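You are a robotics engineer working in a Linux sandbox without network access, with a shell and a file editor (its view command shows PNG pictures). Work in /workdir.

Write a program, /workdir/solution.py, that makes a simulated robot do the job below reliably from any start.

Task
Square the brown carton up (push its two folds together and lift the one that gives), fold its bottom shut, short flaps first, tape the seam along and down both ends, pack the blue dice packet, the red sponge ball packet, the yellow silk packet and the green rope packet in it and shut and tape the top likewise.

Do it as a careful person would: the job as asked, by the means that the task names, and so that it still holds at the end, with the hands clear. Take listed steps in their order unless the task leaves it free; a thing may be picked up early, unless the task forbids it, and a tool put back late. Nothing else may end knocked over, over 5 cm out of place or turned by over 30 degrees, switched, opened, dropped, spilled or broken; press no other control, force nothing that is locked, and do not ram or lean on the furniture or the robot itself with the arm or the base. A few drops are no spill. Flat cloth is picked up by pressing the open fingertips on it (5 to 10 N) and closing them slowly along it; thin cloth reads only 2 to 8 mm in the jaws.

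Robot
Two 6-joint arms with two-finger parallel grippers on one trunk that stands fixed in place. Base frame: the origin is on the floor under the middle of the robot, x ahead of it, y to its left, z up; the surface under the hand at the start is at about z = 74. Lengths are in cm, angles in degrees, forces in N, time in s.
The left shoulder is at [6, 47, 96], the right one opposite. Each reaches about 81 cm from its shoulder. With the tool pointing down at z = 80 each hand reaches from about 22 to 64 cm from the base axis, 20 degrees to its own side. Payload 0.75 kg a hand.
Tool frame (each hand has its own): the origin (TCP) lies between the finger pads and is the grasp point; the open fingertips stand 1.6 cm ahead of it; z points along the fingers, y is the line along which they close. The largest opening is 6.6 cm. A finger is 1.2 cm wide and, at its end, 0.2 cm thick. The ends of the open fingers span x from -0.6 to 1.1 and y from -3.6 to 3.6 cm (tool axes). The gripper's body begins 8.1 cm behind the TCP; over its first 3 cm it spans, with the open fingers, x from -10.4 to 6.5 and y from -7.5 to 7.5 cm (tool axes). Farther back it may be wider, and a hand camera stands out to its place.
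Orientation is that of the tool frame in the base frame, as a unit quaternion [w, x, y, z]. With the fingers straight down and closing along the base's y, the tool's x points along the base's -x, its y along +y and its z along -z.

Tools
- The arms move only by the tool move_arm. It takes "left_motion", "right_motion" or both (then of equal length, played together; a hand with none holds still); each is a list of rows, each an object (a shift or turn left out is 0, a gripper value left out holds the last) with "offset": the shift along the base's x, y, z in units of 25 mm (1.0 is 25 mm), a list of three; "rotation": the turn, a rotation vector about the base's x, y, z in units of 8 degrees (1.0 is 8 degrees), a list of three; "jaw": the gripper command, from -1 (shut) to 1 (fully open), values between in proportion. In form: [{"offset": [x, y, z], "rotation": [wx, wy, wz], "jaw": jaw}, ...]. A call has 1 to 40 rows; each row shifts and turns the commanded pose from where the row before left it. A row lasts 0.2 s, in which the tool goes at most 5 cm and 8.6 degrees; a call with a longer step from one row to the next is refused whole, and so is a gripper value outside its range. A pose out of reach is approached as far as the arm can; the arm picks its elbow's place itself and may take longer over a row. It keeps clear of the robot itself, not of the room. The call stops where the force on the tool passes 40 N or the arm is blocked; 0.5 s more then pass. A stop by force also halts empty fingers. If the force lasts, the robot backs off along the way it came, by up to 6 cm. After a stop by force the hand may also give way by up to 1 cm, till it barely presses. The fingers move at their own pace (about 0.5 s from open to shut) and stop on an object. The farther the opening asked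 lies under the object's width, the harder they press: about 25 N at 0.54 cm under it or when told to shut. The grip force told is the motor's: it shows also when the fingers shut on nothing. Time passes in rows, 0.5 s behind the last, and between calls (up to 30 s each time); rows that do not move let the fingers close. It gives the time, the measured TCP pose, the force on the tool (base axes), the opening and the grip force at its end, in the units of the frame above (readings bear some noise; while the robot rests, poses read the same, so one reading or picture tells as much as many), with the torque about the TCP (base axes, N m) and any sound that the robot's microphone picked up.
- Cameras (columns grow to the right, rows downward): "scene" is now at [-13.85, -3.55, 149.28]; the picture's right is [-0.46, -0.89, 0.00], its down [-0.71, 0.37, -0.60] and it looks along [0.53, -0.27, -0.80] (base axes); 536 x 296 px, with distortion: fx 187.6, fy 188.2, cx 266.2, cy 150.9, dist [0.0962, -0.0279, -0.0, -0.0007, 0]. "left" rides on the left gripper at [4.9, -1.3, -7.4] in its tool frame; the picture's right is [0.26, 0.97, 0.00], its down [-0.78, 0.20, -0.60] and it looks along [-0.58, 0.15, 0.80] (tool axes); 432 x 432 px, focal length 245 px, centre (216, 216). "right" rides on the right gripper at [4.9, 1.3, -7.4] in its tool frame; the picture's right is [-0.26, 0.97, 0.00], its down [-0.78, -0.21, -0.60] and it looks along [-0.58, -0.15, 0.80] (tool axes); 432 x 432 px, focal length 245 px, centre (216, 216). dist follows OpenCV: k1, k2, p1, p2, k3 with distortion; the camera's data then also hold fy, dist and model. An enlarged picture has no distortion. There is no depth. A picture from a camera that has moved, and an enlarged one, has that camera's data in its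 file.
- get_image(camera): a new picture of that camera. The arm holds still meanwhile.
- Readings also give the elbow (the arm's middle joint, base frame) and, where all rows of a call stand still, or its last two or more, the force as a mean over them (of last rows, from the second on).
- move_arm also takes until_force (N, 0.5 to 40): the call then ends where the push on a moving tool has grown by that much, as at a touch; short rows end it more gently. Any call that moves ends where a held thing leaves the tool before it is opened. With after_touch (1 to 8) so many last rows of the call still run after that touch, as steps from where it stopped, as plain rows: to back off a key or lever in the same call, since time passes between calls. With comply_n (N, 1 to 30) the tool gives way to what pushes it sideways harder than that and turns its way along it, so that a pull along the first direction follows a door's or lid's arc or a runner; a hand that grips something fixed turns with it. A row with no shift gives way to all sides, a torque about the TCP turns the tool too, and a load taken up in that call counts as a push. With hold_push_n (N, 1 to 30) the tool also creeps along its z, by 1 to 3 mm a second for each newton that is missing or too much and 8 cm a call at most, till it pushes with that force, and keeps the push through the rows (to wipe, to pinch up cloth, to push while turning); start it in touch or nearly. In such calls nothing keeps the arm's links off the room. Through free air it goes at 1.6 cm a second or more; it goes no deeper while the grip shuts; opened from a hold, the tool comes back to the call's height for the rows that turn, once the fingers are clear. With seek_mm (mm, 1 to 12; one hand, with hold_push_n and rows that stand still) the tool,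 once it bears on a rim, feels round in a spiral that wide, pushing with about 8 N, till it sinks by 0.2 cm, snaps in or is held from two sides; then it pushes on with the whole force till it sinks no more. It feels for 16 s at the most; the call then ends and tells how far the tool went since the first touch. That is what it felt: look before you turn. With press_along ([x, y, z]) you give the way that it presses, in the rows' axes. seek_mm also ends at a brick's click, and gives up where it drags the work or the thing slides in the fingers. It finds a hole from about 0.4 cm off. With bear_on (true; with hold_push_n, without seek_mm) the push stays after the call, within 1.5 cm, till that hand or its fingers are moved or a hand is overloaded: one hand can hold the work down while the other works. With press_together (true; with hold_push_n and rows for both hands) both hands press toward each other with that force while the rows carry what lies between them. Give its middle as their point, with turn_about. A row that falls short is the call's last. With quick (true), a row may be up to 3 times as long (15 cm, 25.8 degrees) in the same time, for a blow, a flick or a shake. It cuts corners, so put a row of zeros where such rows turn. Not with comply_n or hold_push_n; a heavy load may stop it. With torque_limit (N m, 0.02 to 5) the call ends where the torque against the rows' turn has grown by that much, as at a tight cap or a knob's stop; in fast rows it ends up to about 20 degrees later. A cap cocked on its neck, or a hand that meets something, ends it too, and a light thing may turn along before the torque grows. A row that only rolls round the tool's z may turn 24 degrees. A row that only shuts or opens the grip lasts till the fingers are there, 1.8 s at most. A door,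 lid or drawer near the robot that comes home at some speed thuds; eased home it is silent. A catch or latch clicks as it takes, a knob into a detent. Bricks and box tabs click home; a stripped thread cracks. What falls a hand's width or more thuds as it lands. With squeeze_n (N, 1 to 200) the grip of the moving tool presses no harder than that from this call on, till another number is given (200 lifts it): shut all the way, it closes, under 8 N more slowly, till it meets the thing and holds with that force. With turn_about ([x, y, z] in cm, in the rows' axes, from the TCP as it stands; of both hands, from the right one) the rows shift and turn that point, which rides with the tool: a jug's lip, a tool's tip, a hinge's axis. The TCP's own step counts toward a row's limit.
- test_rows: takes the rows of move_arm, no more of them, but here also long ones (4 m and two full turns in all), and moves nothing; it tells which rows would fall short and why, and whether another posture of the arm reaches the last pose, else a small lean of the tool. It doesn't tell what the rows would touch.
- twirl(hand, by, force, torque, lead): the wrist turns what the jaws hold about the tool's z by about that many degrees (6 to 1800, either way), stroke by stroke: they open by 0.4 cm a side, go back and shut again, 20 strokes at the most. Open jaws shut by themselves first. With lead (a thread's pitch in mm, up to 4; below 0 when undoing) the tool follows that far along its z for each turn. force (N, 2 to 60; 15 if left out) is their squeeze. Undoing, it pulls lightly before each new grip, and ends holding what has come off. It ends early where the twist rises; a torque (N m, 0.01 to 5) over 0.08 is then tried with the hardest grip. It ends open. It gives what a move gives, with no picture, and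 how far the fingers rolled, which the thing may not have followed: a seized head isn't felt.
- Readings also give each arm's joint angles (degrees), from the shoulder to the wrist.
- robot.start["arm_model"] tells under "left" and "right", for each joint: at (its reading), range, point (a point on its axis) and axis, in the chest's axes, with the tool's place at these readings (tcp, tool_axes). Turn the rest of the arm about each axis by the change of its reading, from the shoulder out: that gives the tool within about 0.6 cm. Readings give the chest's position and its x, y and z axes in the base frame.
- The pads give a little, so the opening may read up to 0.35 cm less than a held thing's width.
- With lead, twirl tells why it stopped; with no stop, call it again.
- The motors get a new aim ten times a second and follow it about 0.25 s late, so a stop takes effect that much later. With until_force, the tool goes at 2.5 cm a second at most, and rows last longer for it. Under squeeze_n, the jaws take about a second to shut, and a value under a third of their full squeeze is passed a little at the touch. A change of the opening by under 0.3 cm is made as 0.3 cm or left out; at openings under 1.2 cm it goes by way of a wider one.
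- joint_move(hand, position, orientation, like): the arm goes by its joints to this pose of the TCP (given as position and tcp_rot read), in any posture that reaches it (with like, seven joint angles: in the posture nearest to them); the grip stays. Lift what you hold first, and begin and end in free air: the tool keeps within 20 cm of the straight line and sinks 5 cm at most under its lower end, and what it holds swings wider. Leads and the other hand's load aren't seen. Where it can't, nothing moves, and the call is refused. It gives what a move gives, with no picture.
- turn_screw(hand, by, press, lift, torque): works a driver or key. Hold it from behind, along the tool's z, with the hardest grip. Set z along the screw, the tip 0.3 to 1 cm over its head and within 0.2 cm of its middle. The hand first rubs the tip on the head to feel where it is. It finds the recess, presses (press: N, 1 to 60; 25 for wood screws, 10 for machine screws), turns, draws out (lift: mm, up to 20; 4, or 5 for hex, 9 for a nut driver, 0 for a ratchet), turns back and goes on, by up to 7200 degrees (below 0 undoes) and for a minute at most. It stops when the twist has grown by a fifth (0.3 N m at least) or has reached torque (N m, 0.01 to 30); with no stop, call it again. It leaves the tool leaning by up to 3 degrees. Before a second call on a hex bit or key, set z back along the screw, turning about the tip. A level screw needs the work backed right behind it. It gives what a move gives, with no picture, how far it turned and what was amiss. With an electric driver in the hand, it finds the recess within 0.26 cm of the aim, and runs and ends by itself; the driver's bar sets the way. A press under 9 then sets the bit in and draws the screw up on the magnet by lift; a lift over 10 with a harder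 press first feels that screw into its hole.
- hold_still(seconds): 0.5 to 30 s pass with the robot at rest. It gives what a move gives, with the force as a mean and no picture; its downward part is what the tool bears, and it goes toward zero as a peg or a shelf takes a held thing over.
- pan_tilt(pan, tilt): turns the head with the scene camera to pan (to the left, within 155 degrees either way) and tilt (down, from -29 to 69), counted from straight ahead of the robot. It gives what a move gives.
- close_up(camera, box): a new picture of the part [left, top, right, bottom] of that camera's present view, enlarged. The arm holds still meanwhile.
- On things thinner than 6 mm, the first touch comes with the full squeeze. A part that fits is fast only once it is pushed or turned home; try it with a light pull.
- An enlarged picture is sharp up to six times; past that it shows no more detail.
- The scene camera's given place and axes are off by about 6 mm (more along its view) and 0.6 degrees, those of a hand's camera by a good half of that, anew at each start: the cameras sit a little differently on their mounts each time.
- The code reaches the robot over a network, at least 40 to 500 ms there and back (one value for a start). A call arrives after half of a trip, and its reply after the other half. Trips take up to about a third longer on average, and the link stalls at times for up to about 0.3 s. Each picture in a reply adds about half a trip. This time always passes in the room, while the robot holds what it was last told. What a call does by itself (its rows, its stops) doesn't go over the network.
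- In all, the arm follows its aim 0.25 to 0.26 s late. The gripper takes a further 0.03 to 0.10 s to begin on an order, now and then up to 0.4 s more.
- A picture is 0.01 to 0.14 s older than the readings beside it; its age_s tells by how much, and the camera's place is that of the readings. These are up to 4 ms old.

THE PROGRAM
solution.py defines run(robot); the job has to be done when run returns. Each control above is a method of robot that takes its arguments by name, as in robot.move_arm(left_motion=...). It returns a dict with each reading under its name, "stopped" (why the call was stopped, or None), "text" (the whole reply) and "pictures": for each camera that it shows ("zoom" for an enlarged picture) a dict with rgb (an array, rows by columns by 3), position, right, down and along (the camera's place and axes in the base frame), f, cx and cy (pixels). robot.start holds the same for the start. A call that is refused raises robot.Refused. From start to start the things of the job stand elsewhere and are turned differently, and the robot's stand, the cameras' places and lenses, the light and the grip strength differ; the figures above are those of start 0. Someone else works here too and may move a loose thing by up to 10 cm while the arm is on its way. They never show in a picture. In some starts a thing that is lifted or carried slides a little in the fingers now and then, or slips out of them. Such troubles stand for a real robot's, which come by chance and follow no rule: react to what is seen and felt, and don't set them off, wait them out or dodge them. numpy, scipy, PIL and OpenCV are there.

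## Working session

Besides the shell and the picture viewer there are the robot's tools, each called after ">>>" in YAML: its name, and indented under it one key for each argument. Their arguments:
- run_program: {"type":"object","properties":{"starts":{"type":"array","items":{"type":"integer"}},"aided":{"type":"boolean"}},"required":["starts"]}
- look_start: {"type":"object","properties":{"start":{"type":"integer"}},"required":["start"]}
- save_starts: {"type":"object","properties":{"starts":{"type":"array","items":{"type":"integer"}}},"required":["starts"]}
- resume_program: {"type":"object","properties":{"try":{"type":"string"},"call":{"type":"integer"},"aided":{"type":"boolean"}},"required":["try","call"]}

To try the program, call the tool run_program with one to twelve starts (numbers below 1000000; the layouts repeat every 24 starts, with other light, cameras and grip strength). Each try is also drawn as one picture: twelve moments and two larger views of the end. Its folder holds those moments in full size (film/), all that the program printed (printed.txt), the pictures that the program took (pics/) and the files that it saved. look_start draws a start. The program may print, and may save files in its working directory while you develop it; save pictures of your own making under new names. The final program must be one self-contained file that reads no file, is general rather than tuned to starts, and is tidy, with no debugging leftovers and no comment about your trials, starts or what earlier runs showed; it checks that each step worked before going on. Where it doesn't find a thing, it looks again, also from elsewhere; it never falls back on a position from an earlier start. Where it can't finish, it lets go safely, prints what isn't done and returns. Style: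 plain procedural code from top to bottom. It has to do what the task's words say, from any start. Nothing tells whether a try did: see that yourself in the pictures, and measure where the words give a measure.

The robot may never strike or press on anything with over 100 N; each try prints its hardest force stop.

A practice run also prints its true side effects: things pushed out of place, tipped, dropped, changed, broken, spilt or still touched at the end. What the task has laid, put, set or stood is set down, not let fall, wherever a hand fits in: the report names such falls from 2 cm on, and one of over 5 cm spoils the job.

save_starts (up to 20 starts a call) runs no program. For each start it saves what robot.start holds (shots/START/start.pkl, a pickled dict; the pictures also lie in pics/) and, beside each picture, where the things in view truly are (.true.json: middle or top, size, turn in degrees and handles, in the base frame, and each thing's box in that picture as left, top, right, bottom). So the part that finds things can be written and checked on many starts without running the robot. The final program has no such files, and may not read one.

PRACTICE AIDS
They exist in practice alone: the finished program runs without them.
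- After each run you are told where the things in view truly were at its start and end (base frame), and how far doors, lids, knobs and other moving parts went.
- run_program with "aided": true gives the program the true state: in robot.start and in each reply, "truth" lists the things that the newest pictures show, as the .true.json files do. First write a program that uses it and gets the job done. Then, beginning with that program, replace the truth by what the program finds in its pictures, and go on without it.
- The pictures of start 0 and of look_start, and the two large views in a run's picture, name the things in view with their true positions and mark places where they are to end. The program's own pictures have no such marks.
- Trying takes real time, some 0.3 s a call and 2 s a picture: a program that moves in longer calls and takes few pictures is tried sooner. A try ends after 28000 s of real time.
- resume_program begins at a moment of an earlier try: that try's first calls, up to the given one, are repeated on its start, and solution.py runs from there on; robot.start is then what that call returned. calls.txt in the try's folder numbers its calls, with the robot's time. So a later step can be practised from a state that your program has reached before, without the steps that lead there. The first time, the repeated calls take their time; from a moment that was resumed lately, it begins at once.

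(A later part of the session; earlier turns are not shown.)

```bash
cd /workdir && wc -l src/*.py dev/*.py && cat src/10_base.py
```

```text
   334 src/10_base.py
   143 src/20_see.py
   111 src/30_calibrate.py
   202 src/50_flat.py
   171 src/60_box.py
    11 src/90_run.py
    33 dev/_cur.py
    11 dev/drv.py
    13 dev/e1.py
     9 dev/e10.py
    25 dev/e11.py
    10 dev/e12.py
    19 dev/e13.py
    15 dev/e14.py
    16 dev/e15.py
     4 dev/e16.py
    12 dev/e17.py
    13 dev/e18.py
    19 dev/e19.py
    13 dev/e2.py
     5 dev/e20.py
    15 dev/e21.py
    12 dev/e22.py
     9 dev/e23.py
    20 dev/e24.py
     7 dev/e25.py
    30 dev/e26.py
    22 dev/e3.py
    17 dev/e4.py
    17 dev/e5.py
    23 dev/e6.py
    22 dev/e7.py
    20 dev/e8.py
    29 dev/e9.py
    13 dev/f1.py
     4 dev/f2.py
     6 dev/f3.py
    21 dev/f4.py
    19 dev/fitk.py
    38 dev/g1.py
   143 dev/hooks.py
    14 dev/kin.py
    24 dev/lay.py
   242 dev/lib0.py
    39 dev/off.py
    16 dev/ortho.py
    44 dev/s1.py
    43 dev/s2.py
    31 dev/s3.py
   165 dev/steps.py
     9 dev/tl.py
    27 dev/viz.py
    22 dev/wp.py
  2352 total
import cv2
import numpy as np
from scipy import ndimage
from scipy.optimize import least_squares
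from scipy.spatial.transform import Rotation

# Lengths are in cm and angles in degrees, in the base frame.
TABLE = 74.0
HANDS = ('left', 'right')
SIDE = {'left': 1, 'right': -1}
Z = np.array([0.0, 0.0, 1.0])
FLAT = np.array([1.0, 1.0, 0.0])
TIPS = np.array([0.35, 0.0, 1.6])

# What is known about this run: readings, aims, calibration and where things are.
S = {}


class Trouble(Exception):
    """A step that did not work and that trying again did not mend."""


# ---------------------------------------------------------------- geometry

def vec(*a):
    return np.array(a, float)


def sind(a):
    return np.sin(np.radians(a))


def cosd(a):
    return np.cos(np.radians(a))


def norm(v):
    return float(np.linalg.norm(v))


def unit(v):
    return np.asarray(v, float) / norm(v)


def wrap(a, period=360, middle=0):
    return (a - middle + period / 2) % period - period / 2 + middle


def heading(a):
    return vec(cosd(a), sind(a), 0)


def bearing(v):
    return float(np.degrees(np.arctan2(v[1], v[0])))


def level(p, z):
    return vec(p[0], p[1], z)


def turned(v):
    """The matrix of a rotation vector."""
    return Rotation.from_rotvec(np.radians(v)).as_matrix()


def rot(axis, a):
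    return turned(unit(axis) * a)


def rotvec(R):
    return np.degrees(Rotation.from_matrix(R).as_rotvec())


def tilted(d, tilt, roll=0):
    """Tool axes with the fingers leaning from straight down toward the level direction d."""
    y = np.cross(Z, d)
    z = d * sind(tilt) - Z * cosd(tilt)
    return np.column_stack([np.cross(y, z), y, z]) @ rot(Z, roll)


def pointing(z, x):
    """Tool axes with the fingers along z and the tool's x as near to x as can be."""
    x = unit(x - z * (x @ z))
    return np.column_stack([x, np.cross(z, x), z])


def finger_back(s):
    """The point s cm up the fingers' edge on the side of the camera's mount, in tool axes."""
    return vec(-0.14 - 0.35 * s, 0, 1.6 - 0.94 * s)


def finger_front(s):
    """The same on the side of the hand's camera."""
    return vec(0.85 + 0.19 * s, 0, 1.6 - 0.98 * s)


def tool_at(place, R, point=TIPS):
    """The pose that puts a point of the tool, by default the fingertips, at a place."""
    return place - R @ np.asarray(point, float), R


# ---------------------------------------------------------------- the arms

def shoulder(h):
    return vec(6, 47 * SIDE[h], 96)


def forward(h, q):
    """The tool's pose at six joint angles."""
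    y = vec(0, 1, 0)
    upper = turned(Z * q[0]) @ turned(y * q[1])
    fore = upper @ turned(y * q[2])
    R = fore @ turned(Z * q[3]) @ turned(y * q[4]) @ turned(Z * q[5])
    return shoulder(h) + upper @ vec(5.96, 0, 30) + fore[:, 2] * 30 + R[:, 2] * 19.97, R


def stretch(h, p, R):
    """How far the wrist lies from the shoulder; the arm is straight at about 60."""
    return norm(p - R[:, 2] * 19.97 - shoulder(h))


def inverse(h, p, R):
    """The joint angles for a pose, with the wrist bent the way it is now."""
    w = p - R[:, 2] * 19.97 - shoulder(h)
    upper, fore, crook = np.hypot(5.96, 30), 30.0, np.arctan2(5.96, 30)
    d = min(norm(w), upper + fore - 1e-6)
    q0 = np.arctan2(w[1], w[0])
    q1 = np.arctan2(np.hypot(w[0], w[1]), w[2]) - crook
    q1 -= np.arccos((upper ** 2 + d * d - fore ** 2) / (2 * upper * d))
    q2 = np.arccos((d * d - upper ** 2 - fore ** 2) / (2 * upper * fore)) + crook
    M = Rotation.from_euler('ZY', [q0, q1 + q2]).as_matrix().T @ R
    q = np.degrees([q0, q1, q2, np.arctan2(M[1, 2], M[0, 2]),
                    np.arccos(np.clip(M[2, 2], -1, 1)), np.arctan2(M[2, 1], -M[2, 0])])
    if S['reply'][h + '_joint angles'][5] < 0:
        q[3:] = wrap(q[3] + 180), -q[4], wrap(q[5] + 180)
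    return q


def corrected(h, p, R, sign):
    """Takes a pose as read to the true one (sign 1) or back (sign -1)."""
    q = inverse(h, p, R)
    p0, R0 = forward(h, q)
    p1, R1 = forward(h, q + sign * S['offsets'][h])
    return p + p1 - p0, R1 @ R0.T @ R


def strain(h, p, R):
    """Above 0 where a pose comes close to the end of the arm's reach or of a joint."""
    q, d = inverse(h, p, R), stretch(h, p, R)
    return max(d - 57, 25 - d, (q[1] - 64) / 2.5, (abs(q[3]) - 160) / 3, (q[4] - 115) / 3, (abs(q[5]) - 165) / 3)


def easiest(h, options, poses):
    """The first option whose poses lie well within a hand's reach, or else the one nearest to that."""
    return min(options, key=lambda option: max(0, *[strain(h, *w[:2]) for w in poses(option)]))


def in_reach(h, p, R):
    out = p - R[:, 2] * 19.97 - shoulder(h)
    return p - unit(out) * max(0, norm(out) - 60), R


def call(name, **args):
    reply = getattr(S['robot'], name)(**args)
    if 'left_position' in reply:
        S['reply'] = reply
    return reply


def reading(h):
    w, x, y, z = S['reply'][h + '_tcp_rot']
    return np.array(S['reply'][h + '_position'], float), Rotation.from_quat([x, y, z, w]).as_matrix()


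def pose(h):
    return corrected(h, *reading(h), 1)


def aim(h):
    return corrected(h, *S['aim'][h], 1)


def gap(h):
    return S['reply'][h + '_finger_gap']


def force(h):
    return vec(*S['reply'][h + '_wrist_force'])


def move(left=None, right=None, step=3.0, turn=7.0, still=0, **options):
    """Runs each hand through its waypoints (place, axes[, opening]). False if it was stopped."""
    ways = {h: [w] if isinstance(w, tuple) else list(w) for h, w in zip(HANDS, (left, right)) if w}
    rows = {h: [] for h in ways}
    at = {h: S['aim'][h] for h in ways}
    for k in range(max(map(len, ways.values()))):
        points = {h: w[min(k, len(w) - 1)] for h, w in ways.items()}
        to = {h: in_reach(h, *corrected(h, w[0], w[1], -1)) for h, w in points.items()}
        legs = {h: (to[h][0] - at[h][0], rotvec(to[h][1] @ at[h][1].T)) for h in ways}
        n = int(np.ceil(max(max(norm(d) / step, norm(w) / turn, 0.5) for d, w in legs.values())))
        for h, (d, w) in legs.items():
            row = {'offset': (d / n / 2.5).tolist(), 'rotation': (w / n / 8).tolist()}
            if len(points[h]) > 2:
                row['jaw'] = float(np.clip(points[h][2] / 3.3 - 1, -1, 1))
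            rows[h] += [row] * n
        at = to
    rows = {h: r + [{'offset': [0, 0, 0]}] * still for h, r in rows.items()}
    for first in range(0, len(rows[next(iter(rows))]), 40):
        reply = call('move_arm', **{h + '_motion': r[first:first + 40] for h, r in rows.items()}, **options)
        short = [h for h in ways if reply['stopped'] or h + ' hand out of reach' in reply['text']]
        if short:
            break
    for h in ways:
        S['aim'][h] = reading(h) if h in short else at[h]
    if 'hold_push_n' in options:
        S['crept'] |= set(ways)
    return not short


def shift(left=None, right=None, **options):
    shifts = {h: d for h, d in zip(HANDS, (left, right)) if d is not None}
    return move(**{h: (aim(h)[0] + d, aim(h)[1]) for h, d in shifts.items()}, **options)


def jaws(h, opening, still=3, **options):
    return move(**{h: aim(h) + (opening,)}, still=still, **options)


def between(h, a, b, t):
    """The pose part of the way from a to b, with the wrist's roll kept inside its range."""
    p = a[0] + (b[0] - a[0]) * t
    axis = np.cross(a[1][:, 2], b[1][:, 2])
    angle = np.degrees(np.arctan2(norm(axis), a[1][:, 2] @ b[1][:, 2]))
    R = rot(axis, angle * t) @ a[1] if angle > 0.01 else a[1]
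    roll = inverse(h, *a[:2])[5] * (1 - t) + inverse(h, *b[:2])[5] * t
    return p, R @ rot(Z, roll - inverse(h, p, R)[5])


def travel(left=None, right=None, step=4.0, turn=8.0, **options):
    """Like move, for long ways through free air."""
    ways = {}
    for h, way in zip(HANDS, (left, right)):
        if way:
            ways[h], a = [], aim(h)
            for b in [way] if isinstance(way, tuple) else way:
                ways[h] += [between(h, a, b, t) + b[2:] for t in np.linspace(0, 1, 7)[1:]]
                a = b
    return move(**ways, step=step, turn=turn, **options)


def follow(left=None, right=None, point=(0, 0, 0), mask=1, gain=0.7, cap=4.0, **options):
    """Takes waypoints one call at a time, and adds to each what a point of the tool has lagged so far."""
    ways = {h: w for h, w in zip(HANDS, (left, right)) if w}
    lag = {h: np.zeros(3) for h in ways}
    for points in zip(*ways.values()):
        if not move(**{h: (w[0] + lag[h],) + w[1:] for h, w in zip(ways, points)}, **options):
            return False
        for h, w in zip(ways, points):
            p, R = pose(h)
            lag[h] = lag[h] + gain * mask * (w[0] - p + (w[1] - R) @ point)
            lag[h] *= min(1, cap / max(norm(lag[h]), 1e-6))
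    return True


def come_down(height=4.0, point=(0, 0, 0), **goals):
    """Lowers hands onto their poses from above, all in one direction so that friction stays the same."""
    ways = {h: [(g[0] + Z * height * k,) + g[1:] for k in (1, 0.5, 0.15, 0)] for h, g in goals.items()}
    return follow(**ways, point=point, gain=0.8, step=1.2, still=1)


def raised(goal, height):
    return (goal[0] + Z * height,) + goal[1:]


def relax(*hands):
    """Takes the push out of hands that bear on something."""
    move(**{h: pose(h) for h in hands}, step=1)


def touch_down(h, depth, push):
    """Lowers a hand till it meets something. Friction can stop it early, so it has to stop twice in one place."""
    goal, last = raised(aim(h), -depth), None
    for _ in range(7):
        if move(**{h: goal}, step=0.4, until_force=push):
            return False
        if last is not None and norm(pose(h)[0] - last) < 0.15:
            break
        last = pose(h)[0]
    return True


def parked(h):
    return vec(27, 50 * SIDE[h], 104), tilted(heading(0), 0), 6.6


def park(*hands):
    """Takes empty hands up and out of the camera's view, and sets their aim anew where pressing has shifted it."""
    up = {h: Z * (103 - pose(h)[0][2]) for h in hands if pose(h)[0][2] < 100}
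    if up:
        shift(**up)
    travel(**{h: parked(h) for h in hands})
    for h in S['crept'] & set(hands):
        p, R = S['aim'][h]
        x, y, z, w = Rotation.from_matrix(R).as_quat().tolist()
        call('joint_move', hand=h, position=p.tolist(), orientation=[w, x, y, z],
             like=list(S['reply'][h + '_joint angles']))
        S['crept'].remove(h)


# ---------------------------------------------------------------- the cameras

def camera(picture, error):
    """A scene picture's camera with its error of place and turn taken out."""
    axes = np.column_stack([picture['right'], picture['down'], picture['along']])
    return dict(picture, place=picture['position'] + error[:3], axes=turned(error[3:]) @ axes)


def project(cam, points):
    d = (np.asarray(points, float) - cam['place']) @ cam['axes']
    xy = d[..., :2] / d[..., 2:]
    if 'dist' in cam:
        r2 = (xy ** 2).sum(-1, keepdims=True)
        xy = xy * (1 + cam['dist'][0] * r2 + cam['dist'][1] * r2 ** 2)
    return xy * vec(cam['f'], cam.get('fy', cam['f'])) + vec(cam['cx'], cam['cy'])


def look_at(place, half):
    """An enlarged scene picture that shows about half cm above and below a place."""
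    cam = camera(S['scene'], S['lens'])
    rows, columns = cam['rgb'].shape[:2]
    r = half * cam['f'] / norm(place - cam['place']) * vec(columns / rows, 1)
    middle = np.clip(project(cam, place), r, vec(columns, rows) - r)
    box = [int(round(v)) for v in (*(middle - r), *(middle + r))]
    return camera(call('close_up', camera='scene', box=box)['pictures']['zoom'], S['lens'])
```

```bash
cd /workdir && cat src/50_flat.py src/60_box.py
```

```text
# ---------------------------------------------------------------- making room

def outline(place, yaw, x, y):
    """Points round a level rectangle."""
    corners = np.array([(x[0], y[0], 0), (x[1], y[0], 0), (x[1], y[1], 0), (x[0], y[1], 0)], float)
    sides = [np.linspace(a, b, 12, endpoint=False) for a, b in zip(corners, np.roll(corners, -1, 0))]
    return place + np.vstack(sides) @ rot(Z, yaw).T


def gun_points(place, yaw):
    return place + np.vstack([GUN_ROLL, GUN_HANDLE, GUN_ROLLER, GUN_ROLLER / 2]) @ rot(Z, yaw).T


def clearance(points, place, yaw, half):
    """How far the nearest point lies outside a level rectangle; below 0 inside it."""
    over = np.abs((points - place) @ rot(Z, yaw))[:, :2] - half
    return (np.linalg.norm(np.maximum(over, 0), axis=1) + np.minimum(over.max(1), 0)).min()


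def survey():
    """Finds the table's edge, the packets, the tray and the gun."""
    cam = look_at(vec(45, -15, TABLE), 34)
    maps = colours(cam['rgb'])
    S['wood'] = vec(*[np.median(plan_view(cam, maps[k], vec(45, -25, TABLE), (30, 80), 0.5)) for k in 'rb'])
    S['edge'] = find_table_edge(cam)
    S['gun'] = S['gun home'] = insist('the tape gun', find_gun)
    S['packets'] = {name: insist(f'the {name} packet', find_packet, name, vec(46, 10, 0), (24, 26), TRAY_FLOOR)
                    for name in PACKETS}
    middle = level(np.mean([place for place, _ in S['packets'].values()], 0), TRAY_FLOOR)
    yaw = S['packets']['yellow'][1] + np.arange(-18, 19, 6)
    S['tray'] = outline(*insist('the tray', locate, tray_model(), middle, 5, yaw, 16, 0.1), (-10.5, 10.5), (-13.5, 13.5))


def insist(what, find, *args):
    """Looks for a thing, and once more with the hands out of the way."""
    found = find(*args)
    if found is None:
        park(*[h for h in HANDS if h not in S['busy']])
        found = find(*args)
    if found is None:
        raise Trouble(f'I cannot find {what}')
    return found


def slide_gun(goal, goal_yaw):
    """Slides the tape gun over the table by its handle."""
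    for _ in range(3):
        place, yaw = S['gun'] = insist('the tape gun', find_gun)
        if norm(place - goal) < 1.5 and abs(wrap(yaw - goal_yaw)) < 8:
            return

        def grip(t):
            a = yaw + wrap(goal_yaw - yaw) * t
            return place + (goal - place) * t + rot(Z, a) @ vec(-7, -1.8, 0), tilted(heading(a), 0)

        travel(right=raised(grip(0), 12) + (6.0,))
        come_down(6, right=grip(0))
        jaws('right', 0, 4)
        if gap('right') > 1:
            follow(right=[grip(t) for t in (0.3, 0.6, 0.9, 1, 1)], mask=FLAT, step=1)
        jaws('right', 6)
        relax('right')
        park('right')
    S['gun'] = insist('the tape gun', find_gun)


def make_room():
    """Slides the gun to the right where the carton needs its place or the wrist could not take it."""
    place, yaw = S['gun']
    place = vec(np.clip(place[0], 42, 56), min(place[1], S['tray'][:, 1].min() - 52), place[2])
    S['gun rest'] = place, bearing(place - shoulder('right')) + 22
    if norm(place - S['gun'][0]) > 2 or not -8 < wrap(yaw - S['gun rest'][1]) < 25:
        slide_gun(*S['gun rest'])
    S['gun rest'] = S['gun']


# ---------------------------------------------------------------- squaring the carton up

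FLAT_HALF = vec(18.6, 12.5)


def fold_finger(u, tilt):
    """Axes of a hand at a fold: it closes along u and leans that way, with the camera's mount out of the way."""
    return pointing(u * sind(tilt) - Z * cosd(tilt), np.cross(u, Z))


def flat_penalty(place, yaw, things, packets):
    """How badly a flat carton at this place suits the hands that square it up; 0 is good."""
    u = heading(yaw)
    fold = level(place - u * 18.6, TABLE)
    faults = [1.5 - clearance(things, place, yaw, FLAT_HALF),
              -clearance(things, place, yaw, (21.5, 4.5)),
              -clearance(packets, fold, yaw, (7.5, 12.5)),
              strain('left', *tool_at(fold + u, fold_finger(u, 27))) + 1,
              S['edge'] + 6.5 - fold[0], 35 - fold[0], fold[0] - S['edge'] - 25,
              (abs(wrap(yaw + 90)) - 8) / 4]
    return np.maximum(faults, 0).sum()


def drag_flat(place, yaw, goal, goal_yaw, things):
    """Drags the flat carton under the open fingertips. It only turns while it slides, so the way zigzags."""
    turn = np.clip(wrap(goal_yaw - yaw), -110, 110)
    roll = wrap(yaw + turn / 2 + 90, 180, 20) - yaw - turn / 2
    legs = int(abs(turn) / 10) + 1
    way = []
    for k in range(legs + 1):
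        p, a = place + (goal - place) * k / legs, yaw + turn * k / legs
        if 0 < k < legs:
            p = max((p + vec(2.5 * (-1) ** k, d, 0) for d in (0, -1, 1, -2, 2, -4, 4, -6, 6)),
                    key=lambda q: min(2, clearance(things, q, a, FLAT_HALF)))
        way.append(tool_at(level(p, TABLE + 1), tilted(heading(a + roll), 0)))
    travel(right=raised(way[0], 9) + (6.6,))
    come_down(right=raised(way[0], 1))
    height = aim('right')[0][2] - way[0][0][2]
    follow(right=[raised(w, height) for w in way[:1] + way + way[-1:]], mask=FLAT, gain=0.5, cap=2,
           step=0.8, turn=3, still=3, hold_push_n=8)
    park('right')


def place_flat():
    """Brings the flat carton to where both hands reach its folds."""
    things = np.vstack([S['tray'], gun_points(*S['gun'])])
    packets = np.vstack([outline(p, a, (-PACKETS[n][0] / 2, PACKETS[n][0] / 2), (-2, 2))
                         for n, (p, a) in S['packets'].items()])
    place, yaw = insist('the flat carton', find_flat)
    goals = [(vec(x, y, place[2]), a) for x in range(34, 48) for y in range(-38, -8) for a in (-94, -89, -84)]
    goal, goal_yaw = min(goals, key=lambda g: 0.005 * norm(g[0] - place) + sum(
        flat_penalty(g[0] + vec(d, d, 0), g[1], things, packets) for d in (-0.7, 0.7)))
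    for _ in range(5):
        if flat_penalty(place, yaw, things, packets) < flat_penalty(goal, goal_yaw, things, packets) + 0.6:
            break
        drag_flat(place, yaw, goal, goal_yaw, things)
        place, yaw = insist('the flat carton', find_flat)
    return place, yaw


def push_folds(place, yaw, squeeze):
    """Pushes the two folds together, lifts the right one and bends the tube past square, as it springs back.

    The carton only gives when it is pushed between its two layers. So each hand leans on the table
    with one edge of its fingertips, which holds the other edge at the height of the fold.
    Gives the middle of the tube, or None if it stayed flat.
    """
    u = heading(yaw)
    edges = {'left': TIPS - vec(0, 0.2, 0), 'right': TIPS + vec(0, 1.2, 0)}

    def tip(h):
        return pose(h)[0] + pose(h)[1] @ edges[h]

    def span():
        return norm(tip('right') - tip('left'))

    left = tool_at(level(place - u * 19.8, TABLE), fold_finger(u, 27), edges['left'])
    right = tool_at(level(place + u * 20.2, TABLE + 0.9), fold_finger(u, -22), edges['right'])
    travel(left=raised(left, 12) + (0,), right=raised(right, 12) + (2.0,))
    come_down(left=raised(left, 1.8), right=raised(right, 1.8))
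    touch_down('left', 3.5, 12)
    touch_down('right', 3.5, 20)
    shift(left=-Z * 0.5, step=0.5)
    for _ in range(6):
        if (tip('left') - place) @ u > -18.8:
            break
        shift(left=u * 0.8, step=0.4, still=1)
    for _ in range(14):
        if force('right') @ u > squeeze or span() < 35:
            break
        shift(right=-u * 0.7, step=0.4, still=1)
    hinges = {'left': tip('left') + u * 22.3, 'right': level(tip('right') - u * 15, TABLE + 0.3)}
    flat, lag = span(), (pose('right')[0] - aim('right')[0]) @ u
    DBG('squeezed', flat, lag)

    def right_at(slope, radius):
        spot = hinges['right'] + (u * cosd(slope) + Z * sind(slope)) * radius
        return tool_at(spot, fold_finger(u, np.interp(slope, (38, 84), (-22, -12))), edges['right'])

    def left_at(slope, radius, tilt):
        spot = hinges['left'] + (Z * sind(slope) - u * cosd(slope)) * radius
        return tool_at(spot, fold_finger(u, tilt), edges['left'])

    def both(*points):
        return {'left': [left_at(*w[:3]) for w in points], 'right': [right_at(*w[3:]) for w in points]}

    move(right=[raised(aim('right'), 3.5), right_at(28, 14.4 - lag / 2), right_at(41, 13.8)], step=0.5)
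    DBG(40, flat - span())
    gave = flat > 35 and 0.45 < flat - span() < 3.5
    if gave:
        follow(**both((6, 21.3, 29, 46, 14.1), (9, 21.3, 40, 54, 14.3), (15, 21.6, 52, 68, 14.5),
                      (22, 21.8, 58, 84, 14.7), (29, 22, 60, 97, 14.8), (34, 22, 62, 105, 14.8)),
               mask=Z, cap=2.5, step=0.6, turn=2)
        DBG(135, span())
        call('hold_still', seconds=8)
        move(**both((28, 22.3, 58, 95, 15), (17, 22.3, 52, 86, 15), (9, 22.3, 41, 80, 15.2), (4, 22.8, 32, 72, 17)),
             step=0.8, turn=3)
        DBG('back')
    else:
        move(right=[right_at(a, 14.5) for a in (25, 12, 4)], step=0.8)
    shift(left=Z - u * 2.5, right=u * 2, step=0.8)
    shift(left=Z * 12 - u * 8, right=Z * 3 + u * 3)
    park(*HANDS)
    return level(hinges['right'] - u * 11.2, TABLE) if gave else None


# ---------------------------------------------------------------- handling the box

# Headings of the box's length: across the robot for the short flaps and for packing, away from it for the rest.
ACROSS, AWAY = -86.0, -10.0
BOX_HALF = vec(11.4, 7.8)


def box_axes():
    """The middle of the box's rim, the direction of its length and the one across it."""
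    u = heading(S['box']['yaw'])
    return S['box']['rim'], u, np.cross(Z, u)


def work_place(yaw):
    """Where the box stands clear of the tray and as near as can be to the middle of both hands' reach."""
    def cost(p):
        faults = [2.5 - clearance(S['tray'], p, yaw, BOX_HALF),
                  S['edge'] - outline(p, yaw, (-11.4, 11.4), (-7.8, 7.8))[:, 0].min()]
        return np.maximum(faults, 0).sum() + 0.05 * norm(p - vec(40.5, -13.5, 0))

    return min((vec(x, y, 0) for x in np.arange(38, 44, 0.5) for y in np.arange(-26, -12, 0.5)), key=cost)


def stand_up():
    """Takes the lying tube by its upper bottom flap and stands it on its top flaps."""
    middle, u, w = box_axes()
    middle, goal = level(middle, TABLE + 7.85), work_place(ACROSS)

    def hold(angle, along, lift=2.5):
        t = angle / 90
        B = rot(Z, wrap(ACROSS - S['box']['yaw']) * t ** 3) @ rot(-u, angle)
        place = middle + (goal - middle) * vec(t, t ** 3, 0)
        place[2] = TABLE + 12.45 * sind(angle) + 7.85 * cosd(angle) + lift * min(1, 2 * t)
        return place + B @ (u * along - w * 10.8 + Z * 7.65), B @ rot(-u, max(0, 22 - angle)) @ pointing(w, u)

    along = min(np.arange(-6, 3.1), key=lambda k: abs(k) / 4 + max(0, *[strain('right', *hold(a, k)) + 1 for a in (0, 90)]))
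    p, R = hold(0, along)
    travel(right=[(p + Z * 18 - w * 3, hold(60, along)[1], 6.6), (p - w * 5.5 + Z * 4, R)])
    follow(right=[(p - w * k + Z * k * 0.37, R) for k in (5, 4, 2, 0)], step=1, still=1)
    jaws('right', 0, 5)
    move(right=[hold(a, along) for a in range(10, 91, 10)], step=1.5, turn=5)
    DBG('up')
    follow(right=[hold(90, along, lift) for lift in (2.5, 2.5, 1.3, 0.2)], mask=FLAT, step=0.6, still=1)
    DBG('down')
    jaws('right', 4)
    shift(right=Z * 6)
    park('right')
    S['box'].update(rim=level(goal, RIM_UPSIDE_DOWN), yaw=ACROSS, lying=False)


def move_box(goal, goal_yaw, lift, true_up=0.0):
    """Takes the standing box by its right-hand long flap to a place and a heading, and slides that side on by true_up."""
    rim, u, w = box_axes()
    turn = wrap(goal_yaw - S['box']['yaw'])
    flare = max(0, -S['box']['flaps'][3])
    up = Z * cosd(flare) - w * sind(flare)
    hinge = -heading(S['box']['yaw'] + 90 - S['box']['skew']) * 7.65

    def hold(t, height, slide=0.0):
        B = rot(Z, turn * t)
        return rim + (goal - rim) * FLAT * t + B @ (hinge + up * 6.2 + u * slide) + Z * height, B @ pointing(-up, -u)

    p, R = hold(0, 0)
    travel(right=(p + up * 5 + Z * 4, R, 4.5))
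    follow(right=[(p + up * k, R) for k in (5, 4, 1.5, 0)], step=1, still=1)
    jaws('right', 0, 4)
    if lift:
        follow(right=[hold(t, lift) for t in (0, 0.25, 0.5, 0.75, 1, 1)] + [hold(1, lift / 2), hold(1, 0)],
               mask=FLAT, step=1, turn=5)
        DBG('carried')
    if true_up:
        shift(right=heading(goal_yaw) * true_up + Z * 0.4, step=0.4, still=2)
        DBG('trued')
    jaws('right', 4)
    relax('right')
    shift(right=rot(Z, turn) @ up * 5 + Z * 2)
    park('right')
    S['box'].update(rim=level(goal, rim[2]), yaw=goal_yaw)
    see_box()


def place_box(yaw, lift):
    """Brings the box to the work place at a heading, and trues it up while its walls are still loose."""
    goal = work_place(yaw)
    for _ in range(5):
        box = S['box']
        loose = box['rim'][2] > RIM_UPRIGHT + 3 and box['flaps'][0] < 45
        if norm((goal - box['rim']) * FLAT) > 2 or abs(wrap(yaw - box['yaw'])) > 6:
            move_box(goal, yaw, lift)
        elif loose and abs(box['skew']) > 4:
            move_box(box['rim'], box['yaw'], 0, 15.3 * sind(box['skew']) + 0.5 * np.sign(box['skew']))
        else:
            return


def fold_short_flaps():
    """Folds both short flaps in at once, so that the box stays put."""
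    rim, u, w = box_axes()

    def at(h, tilt, angle, radius, off=0.3):
        n = SIDE[h] * heading(S['box']['yaw'] - S['box']['skew'] * np.interp(angle, (16, 48), (1, 0)))
        spot = rim - Z * 0.3 - u * SIDE[h] * 11.2 + rot(np.cross(Z, n), angle) @ (Z * radius - n * off)
        return tool_at(spot, tilted(n, tilt), finger_front(0) if angle > 50 else finger_back(0)) + (6,)

    tilts = {h: easiest(h, range(41, 54, 2), lambda t: [at(h, t, 112, 4.2)]) for h in HANDS}
    travel(**{h: at(h, tilts[h], 0, 13, 3) for h in HANDS})
    come_down(**{h: at(h, tilts[h], 0, 5.7, 1.8) for h in HANDS})
    DBG('short', tilts)
    for angles in ((0, 8, 16), (26, 37, 48), (60, 72, 84), (98, 112)):
        follow(**{h: [at(h, tilts[h], a, np.interp(a, (0, 60, 90), (5.7, 4.6, 4.2))) for a in angles] for h in HANDS},
               point=TIPS, step=0.7, turn=3)
        DBG(angles[-1])
    shift(left=Z * 6, right=Z * 6, step=1.5)
    shift(left=Z * 6 - u * 8, right=Z * 8 + u * 5)
    park(*HANDS)
    S['box']['flaps'][:2] = 65
    see_box()


def tuck(end, opening):
    """Bends a short flap far down between the jaws, so that it springs back no higher than level."""
    rim, u, w = box_axes()

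    def at(inside, height, jaw):
        return tool_at(rim + u * end * (11.2 - inside) + Z * height, tilted(w, 10)) + (jaw,)

    travel(right=at(1.5, 10, 6.6))
    come_down(right=at(1.5, 3, 6.6), point=TIPS)
    follow(right=[at(1.5, z, 6.6) for z in (0, -2.5, -3.6)], point=TIPS, step=0.8)
    DBG('in')
    move(right=raised((aim('right')[0] + u * end * (1.7 - opening / 2), aim('right')[1], opening), 0), step=0.3, still=6)
    DBG('tucked')
    jaws('right', 5.5)
    shift(right=Z * 14, step=1.5)


def fold_long_flaps():
    """Folds both long flaps in at once and leaves the left hand holding them down."""
    rim, u, w = box_axes()
    axes = {'left': tilted(heading(-78), 52), 'right': tilted(w, 48)}

    def at(h, inside, height):
        return tool_at(rim + u + w * SIDE[h] * (7.6 - inside) + Z * (height + 0.2), axes[h]) + (0,)

    def both(*points):
        return {h: [at(h, *p) for p in points] for h in HANDS}

    out = -2.5 + 5 * np.tan(np.radians(min(0, *S['box']['flaps'][2:])))
    travel(**both((out - 1.5, 11)))
    come_down(**{h: at(h, out, 5) for h in HANDS}, point=TIPS)
    DBG('long')
    for points in ([(x, 5) for x in np.arange(out + 1.5, -0.5, 1.2)] + [(0, 5), (0.8, 5), (1.6, 5)],
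                   [(2.4, 4.9), (3.1, 4.5), (3.7, 3.8)], [(4.2, 3), (4.5, 2), (4.5, 1), (4.5, 0.2), (4.5, -0.3)]):
        follow(**both(*points), point=TIPS, gain=0.6, step=0.7)
        DBG(points[-1])
    shift(left=Z * 4 + w * 1.5, step=1)
    shift(left=Z * 4)

    def hold(height):
        return tool_at(rim - u * 4.5 + Z * (height + 0.2), tilted(heading(-62), 50), finger_front(0)) + (6.6,)

    travel(left=hold(9))
    follow(left=[hold(z) for z in (7, 6, 5, 4, 3, 2, 1, 0.3)], point=TIPS, gain=0.6, step=0.6)
    shift(left=-Z * 2, step=0.4, still=2)
    DBG('held')
    shift(right=Z * 4 - w, step=1)
    shift(right=Z * 6 - w * 8)
    park('right')
    DBG('alone')
```

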